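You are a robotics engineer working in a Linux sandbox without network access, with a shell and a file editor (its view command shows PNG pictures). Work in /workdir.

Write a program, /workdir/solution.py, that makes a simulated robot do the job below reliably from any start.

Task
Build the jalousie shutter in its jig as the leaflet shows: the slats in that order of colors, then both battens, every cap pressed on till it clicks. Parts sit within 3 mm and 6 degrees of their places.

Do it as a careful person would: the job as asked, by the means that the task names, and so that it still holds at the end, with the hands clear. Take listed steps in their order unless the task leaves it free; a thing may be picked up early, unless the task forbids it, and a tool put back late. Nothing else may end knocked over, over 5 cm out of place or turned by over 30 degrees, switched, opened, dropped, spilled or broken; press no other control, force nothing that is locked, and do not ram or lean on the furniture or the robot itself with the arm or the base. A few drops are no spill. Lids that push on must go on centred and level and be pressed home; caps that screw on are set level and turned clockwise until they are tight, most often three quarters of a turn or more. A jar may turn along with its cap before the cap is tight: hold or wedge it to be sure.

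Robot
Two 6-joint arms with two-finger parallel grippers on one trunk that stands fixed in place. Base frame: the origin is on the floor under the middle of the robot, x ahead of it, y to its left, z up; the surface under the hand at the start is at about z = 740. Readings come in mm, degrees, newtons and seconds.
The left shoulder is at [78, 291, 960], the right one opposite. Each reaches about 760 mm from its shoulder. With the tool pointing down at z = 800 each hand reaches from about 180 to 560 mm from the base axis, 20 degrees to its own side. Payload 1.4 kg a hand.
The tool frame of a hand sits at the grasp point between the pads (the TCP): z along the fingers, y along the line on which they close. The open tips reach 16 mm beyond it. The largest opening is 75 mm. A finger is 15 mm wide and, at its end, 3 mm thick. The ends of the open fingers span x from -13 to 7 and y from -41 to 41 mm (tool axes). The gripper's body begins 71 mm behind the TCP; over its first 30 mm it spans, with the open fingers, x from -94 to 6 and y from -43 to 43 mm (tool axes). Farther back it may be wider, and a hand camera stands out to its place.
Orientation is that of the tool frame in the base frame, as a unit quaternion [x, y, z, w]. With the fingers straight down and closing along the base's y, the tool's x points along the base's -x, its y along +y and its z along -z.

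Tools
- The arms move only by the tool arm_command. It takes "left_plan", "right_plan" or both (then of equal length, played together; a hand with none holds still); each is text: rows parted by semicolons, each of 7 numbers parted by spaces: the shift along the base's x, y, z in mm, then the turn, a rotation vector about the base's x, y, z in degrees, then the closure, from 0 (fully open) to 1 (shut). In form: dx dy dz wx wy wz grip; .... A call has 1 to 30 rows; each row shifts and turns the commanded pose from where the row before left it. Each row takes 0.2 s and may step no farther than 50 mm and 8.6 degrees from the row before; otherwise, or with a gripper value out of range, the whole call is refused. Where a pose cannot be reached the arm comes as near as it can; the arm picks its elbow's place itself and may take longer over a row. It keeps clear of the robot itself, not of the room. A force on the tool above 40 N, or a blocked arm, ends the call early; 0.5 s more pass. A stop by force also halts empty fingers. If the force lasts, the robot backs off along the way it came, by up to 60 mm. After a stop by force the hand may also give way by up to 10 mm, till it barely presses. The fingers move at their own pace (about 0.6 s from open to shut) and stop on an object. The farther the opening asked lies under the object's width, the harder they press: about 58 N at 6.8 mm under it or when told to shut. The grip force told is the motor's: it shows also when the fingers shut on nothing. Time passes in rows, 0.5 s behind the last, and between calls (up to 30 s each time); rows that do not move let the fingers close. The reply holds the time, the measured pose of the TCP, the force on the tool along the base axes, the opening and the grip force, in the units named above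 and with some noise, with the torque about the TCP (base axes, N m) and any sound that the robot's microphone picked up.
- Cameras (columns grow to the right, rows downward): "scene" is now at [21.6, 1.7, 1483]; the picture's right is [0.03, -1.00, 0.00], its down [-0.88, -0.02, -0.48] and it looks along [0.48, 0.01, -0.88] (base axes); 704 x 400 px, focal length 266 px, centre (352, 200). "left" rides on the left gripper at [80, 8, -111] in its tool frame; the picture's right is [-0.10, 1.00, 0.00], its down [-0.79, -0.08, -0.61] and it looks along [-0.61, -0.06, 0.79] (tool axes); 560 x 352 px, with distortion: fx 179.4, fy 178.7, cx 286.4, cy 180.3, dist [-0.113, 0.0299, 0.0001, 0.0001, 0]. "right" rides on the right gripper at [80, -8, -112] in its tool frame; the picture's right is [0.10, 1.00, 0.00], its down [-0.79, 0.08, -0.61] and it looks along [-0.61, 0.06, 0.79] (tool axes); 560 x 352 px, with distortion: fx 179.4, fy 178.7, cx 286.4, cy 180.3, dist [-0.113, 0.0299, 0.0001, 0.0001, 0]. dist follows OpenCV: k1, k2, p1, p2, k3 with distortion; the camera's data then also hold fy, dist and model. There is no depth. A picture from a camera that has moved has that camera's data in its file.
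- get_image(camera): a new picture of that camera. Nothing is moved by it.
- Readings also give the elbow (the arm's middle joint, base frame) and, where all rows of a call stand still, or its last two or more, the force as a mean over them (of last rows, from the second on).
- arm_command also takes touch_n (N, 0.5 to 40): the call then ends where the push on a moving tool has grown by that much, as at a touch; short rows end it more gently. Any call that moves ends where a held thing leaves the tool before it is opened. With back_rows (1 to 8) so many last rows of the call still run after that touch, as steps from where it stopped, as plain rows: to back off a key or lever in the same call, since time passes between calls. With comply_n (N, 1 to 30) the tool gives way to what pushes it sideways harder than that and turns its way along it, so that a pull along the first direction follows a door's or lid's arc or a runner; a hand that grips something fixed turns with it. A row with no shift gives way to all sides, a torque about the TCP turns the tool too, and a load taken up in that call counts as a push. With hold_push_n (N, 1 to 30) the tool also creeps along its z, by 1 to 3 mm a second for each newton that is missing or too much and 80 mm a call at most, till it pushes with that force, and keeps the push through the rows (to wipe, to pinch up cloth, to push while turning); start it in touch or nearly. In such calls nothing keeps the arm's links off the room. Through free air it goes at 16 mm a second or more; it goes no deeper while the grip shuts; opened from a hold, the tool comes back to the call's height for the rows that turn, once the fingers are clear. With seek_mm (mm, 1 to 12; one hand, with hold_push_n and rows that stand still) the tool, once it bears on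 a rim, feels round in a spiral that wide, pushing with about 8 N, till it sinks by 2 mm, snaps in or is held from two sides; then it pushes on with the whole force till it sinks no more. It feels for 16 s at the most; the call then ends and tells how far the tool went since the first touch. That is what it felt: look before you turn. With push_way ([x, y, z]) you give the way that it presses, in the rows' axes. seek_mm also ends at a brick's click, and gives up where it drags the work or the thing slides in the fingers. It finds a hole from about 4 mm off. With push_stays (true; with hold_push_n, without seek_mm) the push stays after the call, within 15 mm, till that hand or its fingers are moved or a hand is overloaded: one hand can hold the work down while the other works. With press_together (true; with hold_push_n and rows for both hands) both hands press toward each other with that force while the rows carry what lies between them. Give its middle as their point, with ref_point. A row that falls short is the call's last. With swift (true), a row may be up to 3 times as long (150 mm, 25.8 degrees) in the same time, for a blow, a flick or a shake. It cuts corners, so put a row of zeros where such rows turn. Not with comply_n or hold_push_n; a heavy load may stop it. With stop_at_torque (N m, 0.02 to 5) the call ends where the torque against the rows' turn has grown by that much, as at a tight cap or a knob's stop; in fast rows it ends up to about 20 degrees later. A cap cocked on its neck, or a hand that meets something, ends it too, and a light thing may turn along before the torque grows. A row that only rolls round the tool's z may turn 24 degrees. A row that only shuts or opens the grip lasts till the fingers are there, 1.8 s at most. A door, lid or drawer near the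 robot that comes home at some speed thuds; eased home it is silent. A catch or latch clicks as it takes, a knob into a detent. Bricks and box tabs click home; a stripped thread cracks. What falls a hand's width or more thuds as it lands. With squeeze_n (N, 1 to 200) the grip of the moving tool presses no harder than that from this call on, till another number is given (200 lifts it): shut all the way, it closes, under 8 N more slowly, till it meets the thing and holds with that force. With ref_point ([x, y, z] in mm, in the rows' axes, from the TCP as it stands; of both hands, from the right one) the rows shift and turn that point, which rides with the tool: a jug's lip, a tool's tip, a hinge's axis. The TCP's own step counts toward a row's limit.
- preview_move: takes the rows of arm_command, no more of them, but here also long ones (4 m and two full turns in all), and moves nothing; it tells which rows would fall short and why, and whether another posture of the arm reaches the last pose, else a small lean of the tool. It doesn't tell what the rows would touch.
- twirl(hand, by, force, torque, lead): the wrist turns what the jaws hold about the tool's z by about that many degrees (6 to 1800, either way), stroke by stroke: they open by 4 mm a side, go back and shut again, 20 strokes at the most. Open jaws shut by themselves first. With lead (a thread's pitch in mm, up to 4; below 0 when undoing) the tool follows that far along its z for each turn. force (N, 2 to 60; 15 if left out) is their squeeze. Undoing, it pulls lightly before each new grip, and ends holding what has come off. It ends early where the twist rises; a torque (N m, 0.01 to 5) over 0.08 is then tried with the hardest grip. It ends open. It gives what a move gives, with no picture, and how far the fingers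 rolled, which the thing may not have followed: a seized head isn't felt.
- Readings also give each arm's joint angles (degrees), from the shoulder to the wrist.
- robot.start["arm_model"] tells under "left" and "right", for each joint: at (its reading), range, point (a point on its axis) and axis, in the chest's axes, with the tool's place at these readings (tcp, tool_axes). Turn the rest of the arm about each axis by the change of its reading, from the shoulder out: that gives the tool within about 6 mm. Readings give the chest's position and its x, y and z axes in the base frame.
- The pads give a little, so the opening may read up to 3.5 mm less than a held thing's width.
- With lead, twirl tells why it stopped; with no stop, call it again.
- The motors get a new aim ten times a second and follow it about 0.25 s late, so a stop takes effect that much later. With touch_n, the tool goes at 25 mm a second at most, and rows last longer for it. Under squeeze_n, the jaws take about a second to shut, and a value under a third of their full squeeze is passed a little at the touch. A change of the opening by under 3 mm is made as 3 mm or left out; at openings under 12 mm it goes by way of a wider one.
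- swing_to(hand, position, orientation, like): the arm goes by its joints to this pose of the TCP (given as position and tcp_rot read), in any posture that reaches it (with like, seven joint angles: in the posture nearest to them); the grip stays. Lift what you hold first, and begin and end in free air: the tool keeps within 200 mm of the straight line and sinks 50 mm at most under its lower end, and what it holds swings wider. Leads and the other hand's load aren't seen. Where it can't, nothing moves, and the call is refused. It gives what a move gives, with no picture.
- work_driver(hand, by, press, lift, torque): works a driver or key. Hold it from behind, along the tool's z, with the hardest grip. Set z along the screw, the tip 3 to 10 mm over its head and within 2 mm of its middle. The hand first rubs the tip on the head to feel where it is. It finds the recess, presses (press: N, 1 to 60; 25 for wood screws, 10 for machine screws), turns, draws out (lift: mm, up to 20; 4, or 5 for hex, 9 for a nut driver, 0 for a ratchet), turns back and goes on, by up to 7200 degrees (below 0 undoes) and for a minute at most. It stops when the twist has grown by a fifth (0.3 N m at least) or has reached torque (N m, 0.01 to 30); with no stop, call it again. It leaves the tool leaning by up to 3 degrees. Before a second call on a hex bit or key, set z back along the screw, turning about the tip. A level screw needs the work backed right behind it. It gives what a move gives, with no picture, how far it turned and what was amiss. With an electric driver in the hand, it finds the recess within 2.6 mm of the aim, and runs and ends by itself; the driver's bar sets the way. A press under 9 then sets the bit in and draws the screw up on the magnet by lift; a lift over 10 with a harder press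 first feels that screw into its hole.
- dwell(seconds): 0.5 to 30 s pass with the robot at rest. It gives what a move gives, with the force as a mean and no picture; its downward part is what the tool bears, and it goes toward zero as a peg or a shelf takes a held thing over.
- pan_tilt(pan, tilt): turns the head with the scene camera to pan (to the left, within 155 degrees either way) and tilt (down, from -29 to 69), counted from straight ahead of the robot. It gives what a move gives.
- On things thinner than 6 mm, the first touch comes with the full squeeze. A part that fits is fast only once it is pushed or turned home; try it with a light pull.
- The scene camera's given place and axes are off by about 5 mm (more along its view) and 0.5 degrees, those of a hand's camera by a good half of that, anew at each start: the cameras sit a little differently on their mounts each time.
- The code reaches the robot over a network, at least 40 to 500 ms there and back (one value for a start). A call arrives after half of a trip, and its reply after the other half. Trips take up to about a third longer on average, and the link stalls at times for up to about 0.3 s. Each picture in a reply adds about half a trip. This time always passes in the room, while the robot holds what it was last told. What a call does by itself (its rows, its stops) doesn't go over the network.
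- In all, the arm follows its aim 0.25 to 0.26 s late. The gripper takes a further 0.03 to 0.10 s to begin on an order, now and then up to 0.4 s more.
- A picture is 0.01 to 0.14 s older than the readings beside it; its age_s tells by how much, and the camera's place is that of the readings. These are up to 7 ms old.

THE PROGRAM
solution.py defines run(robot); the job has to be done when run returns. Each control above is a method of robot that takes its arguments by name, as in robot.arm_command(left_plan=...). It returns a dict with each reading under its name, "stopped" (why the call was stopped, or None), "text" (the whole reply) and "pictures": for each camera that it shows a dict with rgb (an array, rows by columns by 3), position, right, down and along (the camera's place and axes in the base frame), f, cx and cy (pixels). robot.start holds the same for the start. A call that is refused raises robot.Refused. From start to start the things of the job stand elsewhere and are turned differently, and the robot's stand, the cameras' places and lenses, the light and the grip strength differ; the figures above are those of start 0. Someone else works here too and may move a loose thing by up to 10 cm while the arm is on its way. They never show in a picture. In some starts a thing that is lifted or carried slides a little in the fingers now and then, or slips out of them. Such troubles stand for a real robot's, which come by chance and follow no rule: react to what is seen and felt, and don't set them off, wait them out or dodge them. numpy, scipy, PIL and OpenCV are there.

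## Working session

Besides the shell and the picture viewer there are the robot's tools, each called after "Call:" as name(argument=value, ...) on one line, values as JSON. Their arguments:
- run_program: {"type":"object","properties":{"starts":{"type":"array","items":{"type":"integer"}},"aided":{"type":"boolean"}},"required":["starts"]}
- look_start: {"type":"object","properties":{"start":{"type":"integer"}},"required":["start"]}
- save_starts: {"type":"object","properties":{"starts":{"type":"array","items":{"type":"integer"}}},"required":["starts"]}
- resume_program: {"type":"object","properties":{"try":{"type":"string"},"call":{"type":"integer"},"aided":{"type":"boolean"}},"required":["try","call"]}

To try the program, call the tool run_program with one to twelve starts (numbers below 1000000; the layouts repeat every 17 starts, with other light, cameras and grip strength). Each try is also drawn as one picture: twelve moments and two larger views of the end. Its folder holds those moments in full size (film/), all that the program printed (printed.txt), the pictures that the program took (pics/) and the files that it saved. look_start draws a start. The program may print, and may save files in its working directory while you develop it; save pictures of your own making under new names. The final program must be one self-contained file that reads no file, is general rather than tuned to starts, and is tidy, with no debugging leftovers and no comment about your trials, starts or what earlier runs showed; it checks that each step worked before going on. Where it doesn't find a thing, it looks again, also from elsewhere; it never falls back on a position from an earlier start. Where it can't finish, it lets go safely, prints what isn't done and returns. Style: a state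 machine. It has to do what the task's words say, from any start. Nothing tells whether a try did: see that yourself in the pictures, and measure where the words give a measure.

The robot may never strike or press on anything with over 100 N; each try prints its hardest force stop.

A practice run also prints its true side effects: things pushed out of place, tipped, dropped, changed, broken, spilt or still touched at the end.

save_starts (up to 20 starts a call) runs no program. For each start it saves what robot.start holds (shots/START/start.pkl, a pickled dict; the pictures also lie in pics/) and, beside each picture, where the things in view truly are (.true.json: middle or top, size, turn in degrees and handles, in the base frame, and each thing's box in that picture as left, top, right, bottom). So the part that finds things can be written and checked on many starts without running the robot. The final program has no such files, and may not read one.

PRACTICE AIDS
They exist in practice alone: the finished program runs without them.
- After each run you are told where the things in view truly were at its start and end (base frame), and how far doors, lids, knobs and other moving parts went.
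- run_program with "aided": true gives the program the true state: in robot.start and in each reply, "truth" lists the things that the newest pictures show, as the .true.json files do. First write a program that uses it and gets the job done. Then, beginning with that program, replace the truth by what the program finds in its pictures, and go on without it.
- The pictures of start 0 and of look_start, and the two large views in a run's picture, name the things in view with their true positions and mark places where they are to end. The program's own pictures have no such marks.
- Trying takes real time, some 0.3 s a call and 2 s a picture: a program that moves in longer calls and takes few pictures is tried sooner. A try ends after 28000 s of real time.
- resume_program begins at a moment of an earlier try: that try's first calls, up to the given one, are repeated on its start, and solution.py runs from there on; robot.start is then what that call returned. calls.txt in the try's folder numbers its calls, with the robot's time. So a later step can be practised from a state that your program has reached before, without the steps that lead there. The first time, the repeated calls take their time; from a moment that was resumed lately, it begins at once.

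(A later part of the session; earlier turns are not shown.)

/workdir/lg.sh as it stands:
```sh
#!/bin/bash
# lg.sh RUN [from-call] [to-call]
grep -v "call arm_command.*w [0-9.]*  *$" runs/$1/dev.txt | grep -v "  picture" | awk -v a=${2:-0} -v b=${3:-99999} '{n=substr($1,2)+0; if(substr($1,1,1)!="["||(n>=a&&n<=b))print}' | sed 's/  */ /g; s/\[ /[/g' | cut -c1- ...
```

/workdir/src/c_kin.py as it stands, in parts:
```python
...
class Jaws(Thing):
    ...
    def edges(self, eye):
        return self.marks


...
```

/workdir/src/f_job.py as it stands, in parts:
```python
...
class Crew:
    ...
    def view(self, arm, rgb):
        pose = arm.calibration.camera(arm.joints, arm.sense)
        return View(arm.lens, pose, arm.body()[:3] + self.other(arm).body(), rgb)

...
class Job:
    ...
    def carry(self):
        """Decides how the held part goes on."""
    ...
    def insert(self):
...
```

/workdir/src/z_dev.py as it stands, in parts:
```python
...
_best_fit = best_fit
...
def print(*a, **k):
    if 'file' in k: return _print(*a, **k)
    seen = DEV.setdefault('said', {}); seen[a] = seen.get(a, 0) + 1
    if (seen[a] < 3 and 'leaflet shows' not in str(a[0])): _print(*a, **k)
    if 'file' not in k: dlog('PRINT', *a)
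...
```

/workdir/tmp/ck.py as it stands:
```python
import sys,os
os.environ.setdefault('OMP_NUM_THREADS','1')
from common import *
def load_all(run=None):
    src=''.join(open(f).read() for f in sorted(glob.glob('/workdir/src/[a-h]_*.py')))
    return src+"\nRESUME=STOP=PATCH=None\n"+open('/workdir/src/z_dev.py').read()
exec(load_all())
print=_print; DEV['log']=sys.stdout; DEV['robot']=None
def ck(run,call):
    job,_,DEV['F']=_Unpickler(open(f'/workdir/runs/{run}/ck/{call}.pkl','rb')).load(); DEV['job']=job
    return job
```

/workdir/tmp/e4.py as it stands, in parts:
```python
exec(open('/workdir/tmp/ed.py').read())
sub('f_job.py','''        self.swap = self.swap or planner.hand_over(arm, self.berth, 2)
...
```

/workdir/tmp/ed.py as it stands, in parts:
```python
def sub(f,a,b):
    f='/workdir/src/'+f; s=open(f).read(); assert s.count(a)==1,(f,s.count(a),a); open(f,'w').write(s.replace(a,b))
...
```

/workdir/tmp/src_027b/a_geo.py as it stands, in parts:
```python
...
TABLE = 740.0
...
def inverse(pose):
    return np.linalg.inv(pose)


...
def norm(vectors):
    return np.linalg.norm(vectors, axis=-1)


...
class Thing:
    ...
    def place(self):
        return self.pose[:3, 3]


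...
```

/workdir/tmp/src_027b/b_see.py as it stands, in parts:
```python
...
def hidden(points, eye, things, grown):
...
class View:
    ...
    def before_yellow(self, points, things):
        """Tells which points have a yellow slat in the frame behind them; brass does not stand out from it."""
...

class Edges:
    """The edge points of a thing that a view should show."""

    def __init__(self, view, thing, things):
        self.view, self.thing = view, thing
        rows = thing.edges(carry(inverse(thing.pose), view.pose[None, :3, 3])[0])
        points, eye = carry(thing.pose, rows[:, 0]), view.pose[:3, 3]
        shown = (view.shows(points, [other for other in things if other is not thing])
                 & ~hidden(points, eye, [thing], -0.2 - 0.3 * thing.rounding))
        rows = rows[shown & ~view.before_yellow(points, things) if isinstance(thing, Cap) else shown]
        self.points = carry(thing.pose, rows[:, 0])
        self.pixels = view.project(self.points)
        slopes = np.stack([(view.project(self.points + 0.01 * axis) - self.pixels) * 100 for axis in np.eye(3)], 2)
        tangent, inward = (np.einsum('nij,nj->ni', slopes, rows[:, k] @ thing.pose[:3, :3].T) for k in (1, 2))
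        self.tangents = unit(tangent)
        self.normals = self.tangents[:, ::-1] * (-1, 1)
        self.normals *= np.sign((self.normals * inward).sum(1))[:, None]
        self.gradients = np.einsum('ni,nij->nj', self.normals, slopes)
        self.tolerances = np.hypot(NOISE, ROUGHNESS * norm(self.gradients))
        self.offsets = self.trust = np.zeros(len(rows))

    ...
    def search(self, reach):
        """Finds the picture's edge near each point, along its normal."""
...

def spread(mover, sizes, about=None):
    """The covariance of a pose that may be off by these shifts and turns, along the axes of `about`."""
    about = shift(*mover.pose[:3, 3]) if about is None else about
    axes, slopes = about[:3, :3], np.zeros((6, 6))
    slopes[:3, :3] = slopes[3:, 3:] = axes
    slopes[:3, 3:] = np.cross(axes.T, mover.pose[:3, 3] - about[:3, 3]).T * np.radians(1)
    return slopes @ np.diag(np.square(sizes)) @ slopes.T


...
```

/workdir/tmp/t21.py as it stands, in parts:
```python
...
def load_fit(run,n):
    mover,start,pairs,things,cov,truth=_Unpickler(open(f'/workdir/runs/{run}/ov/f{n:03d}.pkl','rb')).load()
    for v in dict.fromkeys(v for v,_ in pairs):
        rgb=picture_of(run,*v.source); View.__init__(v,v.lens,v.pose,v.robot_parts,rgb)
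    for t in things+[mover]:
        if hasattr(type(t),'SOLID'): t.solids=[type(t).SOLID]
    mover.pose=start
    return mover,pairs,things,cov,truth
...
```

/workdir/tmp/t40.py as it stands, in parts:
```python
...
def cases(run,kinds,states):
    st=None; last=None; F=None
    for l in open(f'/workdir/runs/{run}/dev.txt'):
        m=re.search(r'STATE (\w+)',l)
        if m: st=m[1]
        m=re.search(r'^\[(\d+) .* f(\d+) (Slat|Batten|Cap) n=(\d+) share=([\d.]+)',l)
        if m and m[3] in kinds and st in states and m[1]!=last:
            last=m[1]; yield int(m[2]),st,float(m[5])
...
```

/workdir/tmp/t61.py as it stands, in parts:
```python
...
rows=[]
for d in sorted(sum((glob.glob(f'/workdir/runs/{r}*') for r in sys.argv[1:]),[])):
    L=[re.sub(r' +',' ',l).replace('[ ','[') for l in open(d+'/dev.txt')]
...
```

View /workdir/tmp/z.png

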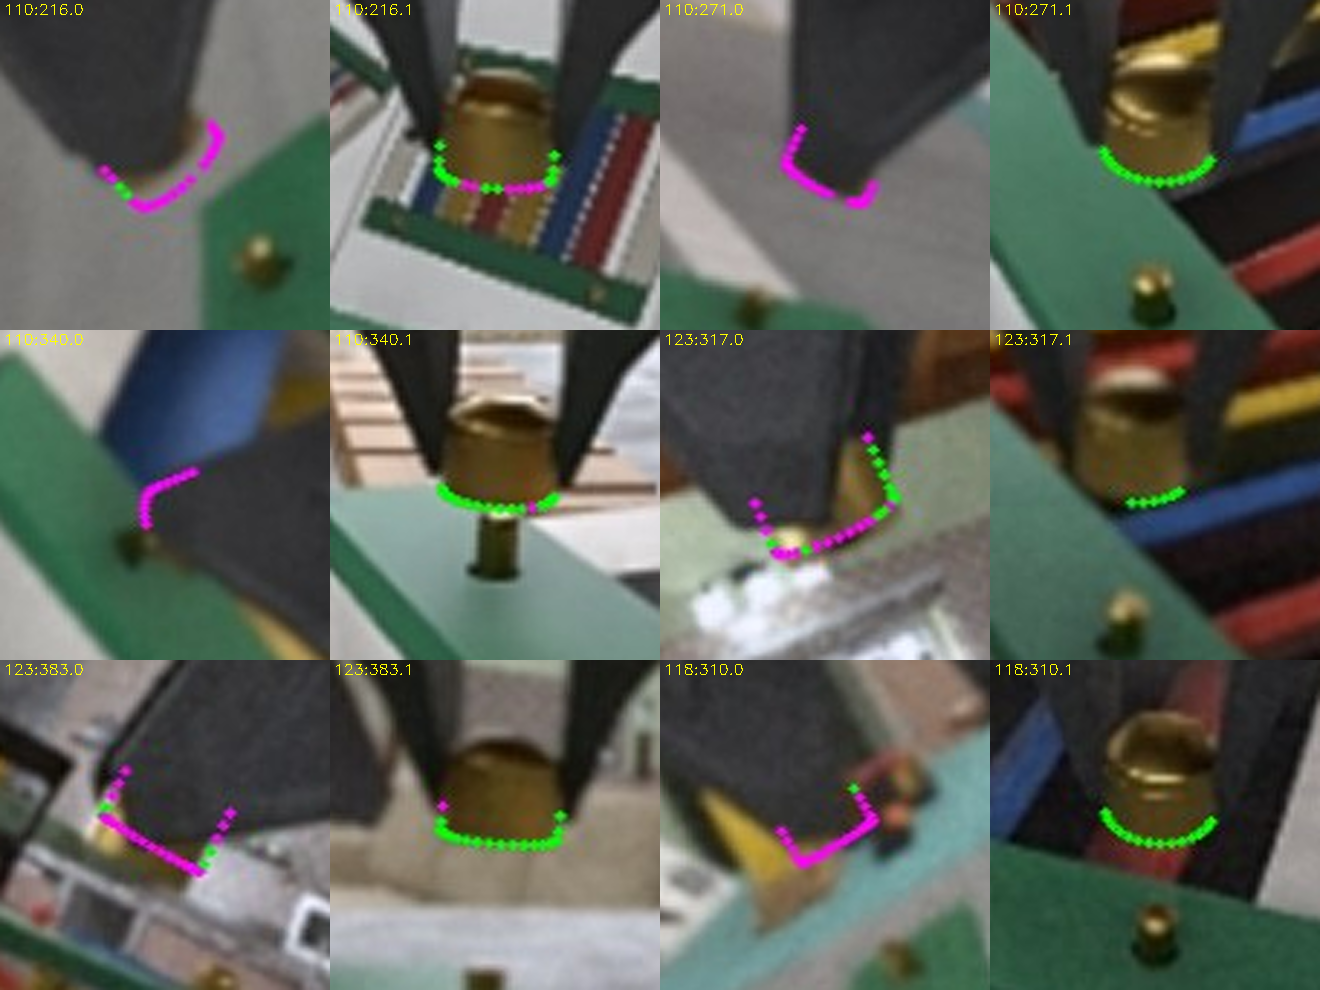

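```bash
cd /workdir/tmp; cat common.py | head -40; ls *.py | tr '\n' ' '; grep -l "ov/f" *.py | tail -3; cat $(grep -l "ov/f" *.py | tail -1)
```

```text
import pickle,sys,glob,time
def load_src(*fs):
    return ''.join(open(f'/workdir/src/{f}.py').read() for f in fs)
def survey_log(s):
    return pickle.load(open(glob.glob(f'/workdir/runs/00[78]_start{s}/log.pkl')[0],'rb'))

import numpy as np, cv2
np.set_printoptions(suppress=True,linewidth=200,precision=2)
def overlay(view,edge_list,k=2,rot=True,text=''):
    im=cv2.resize(np.clip(view.rgb,0,255).astype(np.uint8)[...,::-1],None,fx=k,fy=k,interpolation=cv2.INTER_CUBIC)
    im=np.ascontiguousarray(im)
    for e in edge_list:
        for p,n,o,t in zip(e.pixels,e.normals,e.offsets,e.trust):
            good=t>0.25 and abs(o)<0.8
            c=tuple(int(round(v*16)) for v in (p+.5)*k-.5)
            cv2.circle(im,c,int(16*(1+k/4)),(0,255,0) if good else (255,0,255),-1,cv2.LINE_AA,4)
    if rot: im=np.ascontiguousarray(im[::-1,::-1])
    cv2.putText(im,text,(4,14),0,.5,(0,255,255),1)
    return im
def tile(ims,cols,out='/workdir/tmp/z.png'):
    h=max(i.shape[0] for i in ims); w=max(i.shape[1] for i in ims)
    W=np.zeros((h*((len(ims)+cols-1)//cols),w*cols,3),np.uint8)
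    for i,im in enumerate(ims): W[i//cols*h:i//cols*h+im.shape[0],i%cols*w:i%cols*w+im.shape[1]]=im
    cv2.imwrite(out,W)
ba0.py capsum.py ck.py common.py draw.py e1.py e2.py e3.py e4.py ed.py ed0.py fing.py fit1.py fit2.py fit3.py lag.py lay.py reach.py stiff.py t1.py t10.py t11.py t12.py t13.py t14.py t15.py t16.py t17.py t2.py t20.py t21.py t22.py t23.py t24.py t25.py t3.py t30.py t31.py t32.py t33.py t4.py t40.py t41.py t42.py t43.py t44.py t45.py t46.py t47.py t48.py t49.py t5.py t50.py t51.py t52.py t53.py t54.py t55.py t56.py t57.py t58.py t59.py t6.py t60.py t61.py t62.py t63.py t7.py t8.py t9.py x1.py x2.py x5.py x6.py t21.py
t60.py
exec(open('ck.py').read())
import collections
R=collections.defaultdict(list)
for d in sorted(glob.glob('/workdir/runs/019*')+glob.glob('/workdir/runs/02[16]*')):
    st=None; last=None
    for l in open(d+'/dev.txt'):
        m=re.search(r'STATE (\w+)',l)
        if m: st=m[1]
        m=re.search(r'^\[(\d+) .* f(\d+) (Slat|Batten|Cap) n=(\d+) share=([\d.]+) merit=\S+ (\[.*?\])',l)
        if m and st in('present','align','insert','hand_over') and m[1]!=last:
            last=m[1]; each=eval(m[6])
            try: mover,start,pairs,*_=_Unpickler(open(f'{d}/ov/f{int(m[2]):03d}.pkl','rb')).load()
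            except Exception as e: continue
            if len(each)!=len(pairs): continue
            v=pairs[0][0]; e=unit(v.pose[:3,3]-mover.place())
            R[m[3],int(np.degrees(np.arcsin(e[2]))//10*10)].append(each[0][0]/each[0][1])
for k in sorted(R): print(k,len(R[k]),np.percentile(R[k],(10,50)).round(2))
```

```bash
cd /workdir/tmp; cat t59.py; cat capsum.py
```

```text
exec(open('ck.py').read())
for d in sorted(glob.glob('/workdir/runs/019*')+glob.glob('/workdir/runs/02[16]*')):
    M=[]
    with open(d+'/moves.pkl','rb') as f:
        while True:
            try: M.append(pickle.load(f))
            except EOFError: break
    out=d[14:]
    for name in ('left','right'):
        side=1 if name=='right' else -1
        D=[];N=[]
        for a,b in zip(M,M[1:]):
            if a['name']==b['name']==name and a['state']==b['state']=='align' and b['call']==a['call']+1:
                e=[difference(chain(side,m['orders'][-1])[6],chain(side,m['joints'])[6]) for m in (a,b)]
                D.append((e[1]-e[0]))
        r=[np.delete(m['read'],2)-m['joints'] for m in M if m['name']==name]
        if D: out+=f'  {name} n={len(D)} rms {np.sqrt(np.mean(np.square(D),0)/2).round(2)}'
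    print(out,'read-joints sd',np.std(r,0).round(2))
import re,sys
# last measure before each press/insert of caps and battens, and the outcome
for run in sys.argv[2:]:
    L=open(f'/workdir/runs/{run}/dev.txt').read().split('\n'); fits=[]; loc=''; pins=[]; settled=''
    for i,l in enumerate(L):
        l=re.sub(r' +',' ',l).replace('[ ','[')
        m=re.search(r' f(\d+) (Cap|Batten|Slat|Pin) n=\d+ share=\S+ merit=(\S+) (\[.*?\]) moved \[(.*?)\]',l)
        if 'picture' in l and (fits or pins) and loc: fits=[];pins=[];loc=''
        if m: (pins if m[2]=='Pin' else fits).append(m)
        if 'locate' in l: loc=l; keep=(fits[:],pins[:],l)
        m=re.search(r'STATE (press|insert) (.*) (\w+)$',l)
        if m and re.search(sys.argv[1],m[2]):
            out=[];lag=''
            for k in L[i+1:i+60]:
                if 'STATE' in k: break
                if 'PRINT' in k: out.append(k.split(': ')[1][-22:])
                if 'line end' in k and not lag: lag=re.sub(r' +',' ',k.split('[')[-1]).split()[:3]
            f,p,lo=keep; b=max(f,key=lambda x:float(x[3]))
            print(run[4:],m[2],m[3][0],'f'+f[0][1],'/'.join(x[3] for x in f),b[4].replace(' ',''),'pin',' '.join(x[4].replace(' ','')[1:-1] for x in p),'err',re.search(r'err (\[.*?\])',lo)[1] if 'err' in lo else '','lag',lag[2] if lag else '',*out)
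```

```bash
cd /workdir/tmp; cat t58.py t57.py | head -70; grep -l "source" t*.py
```

```text
exec(open('ck.py').read())
run,a,b=sys.argv[1],int(sys.argv[2]),int(sys.argv[3])
with open(f'/workdir/runs/{run}/moves.pkl','rb') as f:
    while True:
        try: m=pickle.load(f)
        except EOFError: break
        if a<=m['call']<=b: print(m['call'],m['name'][0],'d-order',(m['orders'][-1]-m['orders'][-6 if len(m['orders'])>5 else 0]).round(2),'order',m['orders'][-1].round(2),'o-j',(m['orders'][-1]-m['joints']).round(2))
exec(open('ck.py').read())
for c in (784,925):
    job=ck('023_start10',c); a=job.crew.arms[0]; print(c,a.joints.round(),a.tool()[:3,3].round(),a.calibration.solve(a.tool())[1], a.bias, job.crew.link.readings['text'][-700:])
t21.py
```

```bash
cd /workdir/tmp; cat t21.py; grep -l "t21" t*.py; cat $(grep -l "t21" t*.py | tail -1)
```

```text
# refit saved fits with the present models; compare with truth
exec(open('ck.py').read())
import re
def load_fit(run,n):
    mover,start,pairs,things,cov,truth=_Unpickler(open(f'/workdir/runs/{run}/ov/f{n:03d}.pkl','rb')).load()
    for v in dict.fromkeys(v for v,_ in pairs):
        rgb=picture_of(run,*v.source); View.__init__(v,v.lens,v.pose,v.robot_parts,rgb)
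    for t in things+[mover]:
        if hasattr(type(t),'SOLID'): t.solids=[type(t).SOLID]
    mover.pose=start
    return mover,pairs,things,cov,truth
def picture_of(run,call,cam):
    calls=[int(l.split()[0][1:]) for l in open(f'/workdir/runs/{run}/dev.txt') if ' picture '+cam in l]
    files=sorted(glob.glob(f'/workdir/runs/{run}/pics/*_{cam}.png'),key=lambda f:int(os.path.basename(f).split('_')[0]))
    return cv2.imread(files[len(files)-len(calls)+calls.index(call)])[...,::-1]
if __name__=='__main__':
  for run in sys.argv[1:]:
    for l in open(f'/workdir/runs/{run}/dev.txt'):
        m=re.search(r' f(\d+) (Batten|Cap) n=(\d+)',l)
        if not m or m[3]=='0': continue
        mover,pairs,things,cov,truth=load_fit(run,int(m[1])); start=mover.pose; fr=things[0].pose; out=''
        for g in ((0,.12,.2,.3) if m[2]=='Batten' else (0,)):
            Batten.glare=g; mover.pose=start; fit=_best_fit(mover,pairs,things,cov,.8,6)
            rel=carry(inverse(fr),mover.place()[None])[0]; c=[np.array(t['centre'])-(545,80,740) for t in truth if t['name'].endswith(m[2].lower())]
            e=min((rel-x for x in c),key=norm) if c else rel*0
            out+=' | %d %.2f %s r%.1f'%(fit.count,fit.share,e.round(1),np.degrees(np.arcsin(mover.pose[2,1])))
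        print(m[1],m[2],out)
t22.py
t40.py
# collect first-tier part fits of the runs, refit with variants
import sys; args=sys.argv[1:]; sys.argv=sys.argv[:1]
__name__='x'; exec(open('t21.py').read())
import functools
picture_of=functools.lru_cache(4)(picture_of)
def cases(run,kinds,states):
    st=None; last=None; F=None
    for l in open(f'/workdir/runs/{run}/dev.txt'):
        m=re.search(r'STATE (\w+)',l)
        if m: st=m[1]
        m=re.search(r'^\[(\d+) .* f(\d+) (Slat|Batten|Cap) n=(\d+) share=([\d.]+)',l)
        if m and m[3] in kinds and st in states and m[1]!=last:
            last=m[1]; yield int(m[2]),st,float(m[5])
def truth_err(mover,things,truth):
    F=[np.r_[t['centre'][:2],TABLE] for t in truth if t['name']=='shutter frame']
    key={Slat:'slat',Batten:'batten',Cap:'cap'}[type(mover)]
    c=[np.array(t['centre'])-F[0] for t in truth if t['name'].endswith(key)] if F else []
    if not c: return np.full(3,np.nan)
    rel=carry(inverse(things[0].pose),mover.place()[None])[0]
    return min((rel-x for x in c),key=norm)
```

```bash
cd /workdir/tmp; cat > t64.py <<'EOF'
exec(open('t40.py').read())
import inspect,textwrap
src=open('/workdir/src/b_see.py').read(); a=src.index('class Edges:'); b=src.index('def spread(')
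exec(src[a:b].replace('''        rows = rows[shown & ~view''','''        if isinstance(thing, Cap) and INW: shown &= ~hidden(carry(thing.pose, rows[:, 0] + INW * rows[:, 2]), eye, view.robot_parts, 1.5)
        rows = rows[shown & ~view'''))
out=[]
for d in sorted(sum((glob.glob(f'/workdir/runs/{r}*') for r in args[1:]),[])):
    run=d[14:]
    F=[np.r_[np.array(re.search(r'shutter frame middle \[(.*?)\]',l)[1].split(','),float)[:2],TABLE] for l in open(d+'/printed.txt') if 'shutter frame middle' in l]
    lay=int(run.split('start')[1])%17
    F=np.r_[{1:(545,180),11:(545,180),3:(595,130),4:(595,130),5:(595,30),15:(595,30),16:(595,30),6:(545,-20),7:(595,-70),9:(645,-20),12:(545,30)}.get(lay,(545,80)),TABLE]
    for n,st,sh in cases(run,('Cap',),('present','align')):
        mover,pairs,things,cov,truth=load_fit(run,n); start=mover.pose; row=[]
        c=[np.array(t['centre'])-F for t in truth or [] if t['name'].endswith('cap')]
        for INW,pp in ((0,pairs),(1.5,pairs),(2.5,pairs),(3.5,pairs),(0,pairs[1:])):
            mover.pose=start; fit=_best_fit(mover,pp,things,cov,.55,8)
            rel=carry(inverse(things[0].pose),mover.place()[None])[0]
            e=min((rel-x for x in c),key=norm) if c else np.full(3,np.nan)
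            row.append([fit.count,fit.share,len(fit.edges[0].points),((np.abs(fit.edges[0].offsets)<1.15*fit.edges[0].tolerances)&(fit.edges[0].trust>.25)).sum(),*(e if norm(e)<8 else e*np.nan)])
        out.append((run,n,st,np.array(row)))
pickle.dump(out,open(args[0],'wb'))
EOF
(OMP_NUM_THREADS=1 python3 t64.py o1.pkl 027 > o1.txt 2>&1 &); OMP_NUM_THREADS=1 timeout 550 python3 t64.py o2.pkl 029; sleep 5; cat o1.txt; cat > t65.py <<'EOF'
import pickle,numpy as np
np.set_printoptions(precision=2,suppress=True)
R=pickle.load(open('o1.pkl','rb'))+pickle.load(open('o2.pkl','rb'))
for st in ('present','align'):
    A=np.array([r[3] for r in R if r[2]==st]); print(st,len(A))
    for k,name in enumerate(('now','1.5','2.5','3.5','own')):
        a=A[:,k]; ok=(a[:,0]>=8)&(a[:,1]>=.55)
        print(' ',name,'accepted %.2f'%ok.mean(),'share',np.percentile(a[:,1],(10,50)),'watcher pts',np.percentile(a[:,2],(10,50)),'agree',np.percentile(a[:,3],(10,50)),'mean',np.nanmean(a[:,4:],0),'sd',np.nanstd(a[:,4:],0))
EOF
python3 t65.py
```

```text
present 100
  now accepted 0.85 share [0.51 0.77] watcher pts [16.  22.5] agree [ 2.  13.5] mean [-0.01  0.15  0.81] sd [0.79 0.67 0.86]
  1.5 accepted 0.91 share [0.56 0.78] watcher pts [ 9.9 19. ] agree [ 0. 12.] mean [0.01 0.16 0.81] sd [0.77 0.67 0.88]
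  2.5 accepted 0.94 share [0.6  0.79] watcher pts [ 2.9 17. ] agree [ 0. 10.] mean [0.04 0.18 0.76] sd [0.76 0.67 0.85]
  3.5 accepted 0.95 share [0.61 0.8 ] watcher pts [ 0. 14.] agree [0. 8.] mean [0.06 0.17 0.76] sd [0.71 0.69 0.91]
  own accepted 0.93 share [0.7  0.95] watcher pts [14. 18.] agree [10.9 15. ] mean [0.41 0.29 0.61] sd [0.86 0.8  0.9 ]
align 121
  now accepted 0.87 share [0.53 0.75] watcher pts [15. 21.] agree [ 4. 14.] mean [0.11 0.24 0.47] sd [0.7  0.72 0.54]
  1.5 accepted 0.89 share [0.54 0.76] watcher pts [ 9. 17.] agree [ 4. 12.] mean [0.11 0.23 0.47] sd [0.68 0.72 0.54]
  2.5 accepted 0.90 share [0.57 0.78] watcher pts [ 6. 15.] agree [ 2. 10.] mean [0.1  0.24 0.47] sd [0.68 0.73 0.54]
  3.5 accepted 0.91 share [0.56 0.79] watcher pts [ 3. 12.] agree [1. 8.] mean [0.1  0.23 0.45] sd [0.68 0.73 0.52]
  own accepted 0.88 share [0.5  0.83] watcher pts [14. 18.] agree [ 8. 15.] mean [0.06 0.23 0.39] sd [0.72 0.73 0.52]
```

```bash
cd /workdir; cat > tmp/e5.py <<'EOF'
exec(open('/workdir/tmp/ed.py').read())
sub('b_see.py','''        rows = rows[shown & ~view.before_yellow(points, things) if isinstance(thing, Cap) else shown]
''','''        if isinstance(thing, Cap):
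            within = carry(thing.pose, rows[:, 0] + 2.5 * rows[:, 2])
            shown &= ~view.before_yellow(points, things) & ~hidden(within, eye, view.robot_parts, 1.5)
        rows = rows[shown]
''')
EOF
python3 tmp/e5.py; cat > tmp/t66.py <<'EOF'
import re,sys,glob,numpy as np
np.set_printoptions(precision=1,suppress=True,floatmode='fixed')
for d in sorted(sum((glob.glob(f'/workdir/runs/{r}*') for r in sys.argv[1:]),[])):
    L=[re.sub(r' +',' ',l).replace('[ ','[') for l in open(d+'/dev.txt')]
    est=err=st=None
    for i,l in enumerate(L):
        m=re.search(r'locate True .*truth err \[(.*?)\] in berth axes \[(.*?)\]',l)
        if m: err=np.array(m[1].split(),float); est=np.array(m[2].split(),float); after=False; fn=re.search(r' f(\d+) ',L[i-1])[1]; sd=re.search(r'sd \[(.*?)\]',L[i-1])[1]
        m=re.search(r'settled \w+ \[(.*?)\] q \[(.*?)\]',l)
        if m: st=np.array(m[1].split(),float); after=True; q=m[2]
        m=re.search(r' w ([\d.]+)',l)
        if m: w=float(m[1])
        if re.search('STATE insert.*batten',l):
            k=next((x for x in L[i+1:i+5] if 'line end' in x),None)
            if not k: continue
            end=np.array(k.split('[')[-1].strip(']\n').split(),float)
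            res=[x.split('batten')[-1].strip() for x in L[i+1:i+40][:next(j for j,x in enumerate(L[i+1:]) if 'STATE' in x)] if 'PRINT' in x]
            if w<12: print(d[18:],l.split()[5],l.split()[-1][0],'f'+fn,'err',err[:2],'S' if after else 'M',st[[0,1,5]] if after else est[[0,1,5]],'end',end[[0,1,2,5]],'sd',np.array(sd.split(),float)[[0,1,5]],q.replace('.',''),*res)
EOF
python3 tmp/t66.py 019 021 027 029
```

```text
start1 far r f205 err [0.3 1.1] M [0.1 0.2 0.1] end [-0.1  0.1  4.6  0.1] sd [0.3 0.5 0.1] 16 88 55 -56 38 88
start3 far l f174 err [ 1.5 -0.3] S [-0.2 -0.8  0.1] end [ 0.9 -0.1  2.6 -0.1] sd [0.8 0.7 0.3] -14 82 69 -59 34 89
start4 far r f241 err [-0.7 -2.8] S [ 0.3 -0.1 -0.2] end [ 2.0  0.1  9.0 -0.1] sd [1.9 1.0 0.7] 14 85 56 -46 53 92 does not go in
start4 far r f258 err [2.1 5.0] M [-1.0 -0.6  0.0] end [1.0 0.9 8.2 0.1] sd [0.5 1.2 0.3] 13 87 56 -54 53 91 does not go in
start4 far r f271 err [ 1.3 -0.0] M [1.0 0.2 0.1] end [ 0.1 -0.0  0.6 -0.1] sd [0.8 0.7 0.5] 13 88 55 -54 53 91
start5 far l f174 err [ 0.8 -2.3] M [-0.3 -0.3  0.1] end [ 1.7  0.4  8.0 -0.4] sd [0.3 0.6 0.2] -4 84 64 -58 35 93 does not go in
start5 far l f187 err [-0.2 -1.6] M [-0.6 -0.3 -0.1] end [ 0.7  0.3  6.1 -0.2] sd [0.5 1.0 0.2] -4 84 64 -59 35 94
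start7 far l f195 err [0.3 0.6] M [-0.4  0.2  0.1] end [-0.4 -0.5 -1.3  0.1] sd [0.4 1.1 0.2] 7 84 63 -59 47 94
start9 far r f228 err [ 1.6 -0.8] M [ 0.2 -0.1 -0.1] end [ 1.9  0.9  8.3 -0.1] sd [0.8 1.1 0.5] 0 87 56 -55 50 87 does not go in
start9 far r f237 err [-0.6  1.5] M [-0.5 -0.9  0.1] end [-0.1  0.3  0.3  0.1] sd [1.1 1.3 0.5] 0 88 53 -54 50 87
start0 far r f191 err [0.1 1.1] M [ 0.1  0.4 -0.1] end [-0.2  0.3  0.0 -0.2] sd [0.2 0.5 0.1] 9 81 71 -60 43 89
start15 far l f202 err [0.0 0.1] S [ 0.3 -0.3 -0.3] end [ 1.6  0.1  8.2 -0.2] sd [0.8 1.9 0.3] -5 90 49 -50 27 90 does not go in
start15 far l f211 err [-0.1  0.3] S [-0.1  0.1  0.1] end [ 1.4 -0.1  7.1 -0.1] sd [0.5 1.3 0.1] -4 90 51 -51 27 91 does not go in
start15 far l f228 err [-1.6  2.1] M [1.1 0.1 0.1] end [ 1.1  0.6  8.0 -0.0] sd [0.5 1.2 0.2] -5 91 48 -50 27 90 does not go in
start15 far r f241 err [-1.6 -0.0] S [0.2 0.2 0.1] end [-0.2  0.5 -0.0  0.1] sd [0.5 0.4 0.2] 3 88 56 -52 42 91
start16 far l f187 err [-0.6 -1.6] S [ 0.1 -0.3 -0.2] end [0.1 0.2 3.5 0.0] sd [1.1 1.8 0.4] -4 82 69 -65 35 92
start105 far l f164 err [0.8 0.7] M [-0.3 -0.3 -0.1] end [ 0.3 -0.0  4.7  0.1] sd [0.8 0.7 0.3] -14 82 68 -60 34 90
start106 far l f181 err [1.0 0.2] M [ 0.2 -0.5 -0.0] end [-0.1  0.2  1.4 -0.1] sd [0.5 0.7 0.3] -14 81 70 -60 34 92
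start107 far l f226 err [-0.5 -1.5] S [ 0.1 -0.0  0.1] end [ 0.9  0.3  7.5 -0.3] sd [0.3 1.4 0.2] -5 84 63 -57 34 94 does not go in
start107 far l f243 err [ 1.0 -1.8] S [ 0.3  0.2 -0.2] end [ 0.5  0.3  5.9 -0.2] sd [0.7 0.3 0.3] -5 84 63 -56 34 94 has not gone in at both ends
start107 far l f264 err [0.9 0.2] S [-0.3 -0.0 -0.2] end [ 0.5 -0.2  8.1 -0.4] sd [0.4 0.7 0.2] -4 83 65 -58 34 94 does not go in
start107 far r f283 err [-0.1  0.3] S [-0.3 -0.1  0.2] end [0.7 0.4 5.1 0.3] sd [0.5 0.6 0.2] 1 89 51 -51 32 91
start109 far l f217 err [0.8 1.2] M [ 0.2 -0.3 -0.0] end [0.3 0.8 2.5 0.5] sd [1.0 0.9 0.3] 7 84 64 -59 46 94
start117 far r f184 err [-0.4 -0.6] S [-0.0  0.1 -0.1] end [ 0.7 -0.3  1.3  0.1] sd [0.5 0.8 0.3] 3 86 59 -54 43 91
start118 far l f190 err [ 1.1 -0.2] S [ 0.2 -0.4 -0.1] end [0.3 0.2 7.0 0.1] sd [0.6 0.7 0.3] -5 95 38 -47 19 92 does not go in
start118 far l f207 err [ 1.8 -1.3] S [ 0.3 -0.1  0.0] end [ 1.1 -0.3  3.5  0.3] sd [0.4 0.6 0.2] -5 95 38 -47 19 92 [327 877s/1271s] PRINT insert: stopped in row 12 (left hand): the force on the tool passed its limit at 40 N (the readings are from after the stop); the commanded pose is now the measured one
start118 far l f220 err [-0.3  0.4] S [ 0.1  0.3 -0.1] end [0.2 0.0 0.9 0.1] sd [0.4 0.8 0.1] -5 93 42 -51 20 93
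start122 far l f177 err [1.9 1.1] S [ 0.1 -0.1 -0.1] end [ 0.2  0.6  8.0 -0.4] sd [0.6 0.6 0.3] -15 94 40 -42 17 89 does not go in
start122 far l f193 err [-1.4 -1.3] S [ 0.1 -0.3 -0.0] end [ 0.3 -0.0  7.5 -0.2] sd [0.9 0.9 0.4] -15 100 29 -44 17 91 does not go in
start122 far r f210 err [0.1 0.6] S [0.3 0.3 0.1] end [ 0.1 -0.2 -0.5  0.1] sd [0.4 0.6 0.2] 13 89 52 -50 53 92
start123 far r f205 err [1.3 0.8] S [-1.4  1.1 -0.1] end [ 0.5  0.5  0.8 -0.4] sd [0.4 0.9 0.2] 13 88 55 -53 52 91
start124 far r f184 err [-0.3  0.5] S [ 0.2 -0.0  0.1] end [ 0.3 -0.2  0.5  0.1] sd [0.4 0.3 0.2] 3 84 64 -57 41 90
start126 far r f218 err [1.5 2.1] S [ 0.2  0.4 -0.1] end [ 0.1 -0.0  7.7  0.4] sd [0.4 1.4 0.2] -8 84 63 -58 32 82 does not go in
start126 far r f228 err [0.8 5.3] S [0.1 0.4 0.1] end [ 0.1 -0.5  8.0  0.2] sd [0.3 0.7 0.2] -8 85 61 -57 31 83 does not go in
start126 far r f239 err [-0.2 -0.5] S [ 0.1  0.0 -0.1] end [ 0.2 -0.3  7.2  0.2] sd [0.7 0.4 0.4] -7 85 62 -58 32 83 does not go in
start126 far r f261 err [-0.0  5.6] M [-0.4 -0.5  0.0] end [ 0.1 -0.7  7.6  0.3] sd [0.6 0.7 0.3] -8 85 61 -57 31 83 does not go in
start126 far r f278 err [ 2.8 -1.7] S [-0.3 -0.1  0.2] end [-0.2  0.1  8.0  0.6] sd [0.4 1.2 0.2] -8 84 64 -59 32 83 does not go in
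start126 far r f287 err [ 1.3 -0.7] S [ 0.0 -0.1  0.0] end [ 0.7 -0.1  1.7 -0.1] sd [0.4 1.1 0.2] -7 84 63 -59 32 83
start128 far r f273 err [-0.7 -0.7] S [-0.2 -0.2 -0.1] end [ 0.0  0.7  0.9 -0.1] sd [0.6 0.7 0.3] -0 88 55 -56 50 87
```

```bash
cd /workdir; ./lg.sh 029_start126 366 384 | grep -v Frame | cut -c1-190; python3 - <<'EOF'
import cv2,numpy as np
a=[cv2.imread(f'/workdir/runs/029_start126/ov/f{n}.jpg') for n in (228,261)]
im=np.hstack(a); cv2.imwrite('/workdir/tmp/z.png',cv2.resize(im,None,fx=.8,fy=.8,interpolation=cv2.INTER_AREA))
EOF
```

```text
[366 1126s/1565s] line end right [0. -0.76 -2.21 0.24 0.33 0.14]
[366 1126s/1565s] STATE carry the far batten right
[366 1126s/1565s] STATE present the far batten right
[372 1146s/1598s] f221 Batten n=157 share=0.83 merit=0.65 [(84, 113), (73, 77)] moved [-1.32 -3.4 -0. 0.13 -0.29 -0.06] sd [0.66 1.04 0.11 0.07 0.69 0.33]
[372 1146s/1600s] f222 Batten n=154 share=0.81 merit=0.64 [(84, 112), (72, 77)] moved [-1.07 -4.22 -0.08 0.08 -0.73 -0.34] sd [0.71 1.15 0.12 0.08 0.82 0.38]
[372 1146s/1607s] f223 Batten n=156 share=0.81 merit=0.62 [(83, 112), (73, 81)] moved [-1.05 -4.5 -0.08 0.04 -1.16 -0.49] sd [0.82 1.19 0.16 0.08 0.78 0.38]
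[372 1146s/1607s] locate True [81.9 -4.5 92.6] truth err [-0.1 -0.5 -0.4] in berth axes [-4.52 0.57 41.14 0.23 -0.57 -0.25]
[372 1146s/1607s] STATE align the far batten right
[373 1156s/1618s] settled right [-0.49 -0.33 -1.42 0.2 0.23 0.14] q [-8. 85. 62. -58. 32. 83.]
[375 1156s/1623s] f225 Batten n=163 share=0.93 merit=0.63 [(95, 99), (69, 77)] moved [0.16 0. -0.06 -0.1 -0.4 -0.01] sd [0.34 0.99 0.13 0.09 0.7 0.2 ]
[375 1156s/1623s] f226 Batten n=167 share=0.96 merit=0.93 [(92, 94), (74, 80)] moved [0.05 6.8 -0.06 -0.12 -0.41 -0.1 ] sd [0.36 0.83 0.14 0.09 0.82 0.22]
[375 1156s/1623s] locate True [83. 6. 71.] truth err [-0. 6. 0.] in berth axes [5.97 -0.46 19.52 -0.32 -0.11 0.01]
[378 1166s/1634s] settled right [0.08 -0.16 0.4 -0.25 -0.25 0.01] q [-8. 84. 62. -57. 31. 82.]
[380 1166s/1638s] f228 Batten n=167 share=0.93 merit=0.87 [(91, 100), (73, 80)] moved [0.08 0.1 -0.06 -0.02 -0.05 -0.03] sd [0.35 0.71 0.14 0.09 0.7 0.19]
[380 1166s/1638s] locate True [83.8 -0.7 71.5] truth err [0.8 5.3 -0.5] in berth axes [-0.74 -1.28 20.03 -0.41 0.21 -0.02]
[383 1175s/1649s] settled right [0.14 0.41 -0.59 0.29 0.08 0.05] q [-8. 85. 61. -57. 31. 83.]
[383 1175s/1649s] STATE insert the far batten right
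[384 1178s/1655s] line end right [0.1 -0.5 8.03 0.41 -1.06 0.18]
[384 1178s/1655s] PRINT insert: the far batten does not go in
[384 1178s/1655s] STATE recover the far batten right
```

View /workdir/tmp/z.png

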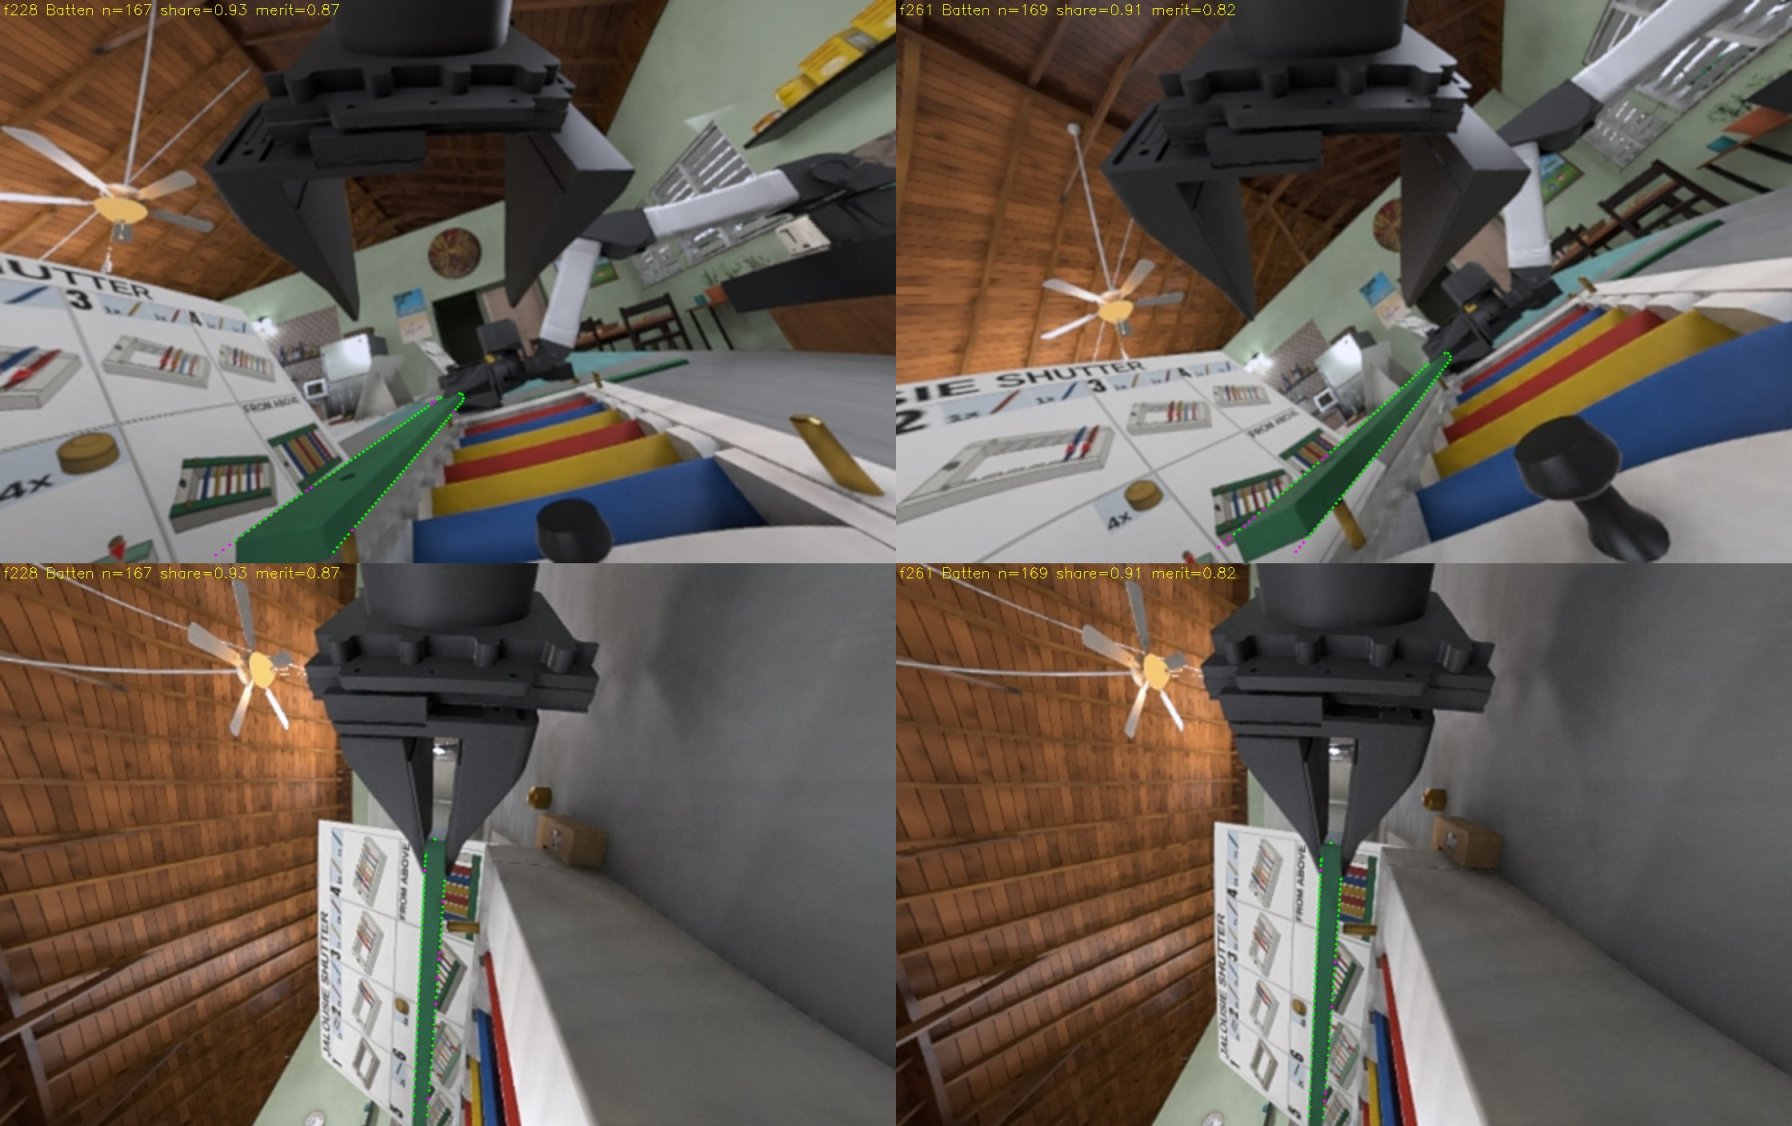

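```bash
cd /workdir; python3 - <<'EOF'
import cv2,numpy as np
a=[cv2.imread(f'/workdir/runs/029_start{s}/ov/f{n}.jpg')[:704] for s,n in ((118,190),(122,177),(122,193),(126,218),(126,239),(126,278))]
im=np.vstack([np.hstack(a[i:i+2]) for i in (0,2,4)]); cv2.imwrite('/workdir/tmp/z.png',cv2.resize(im,None,fx=.7,fy=.7,interpolation=cv2.INTER_AREA))
EOF
```

```text
(no output)
```

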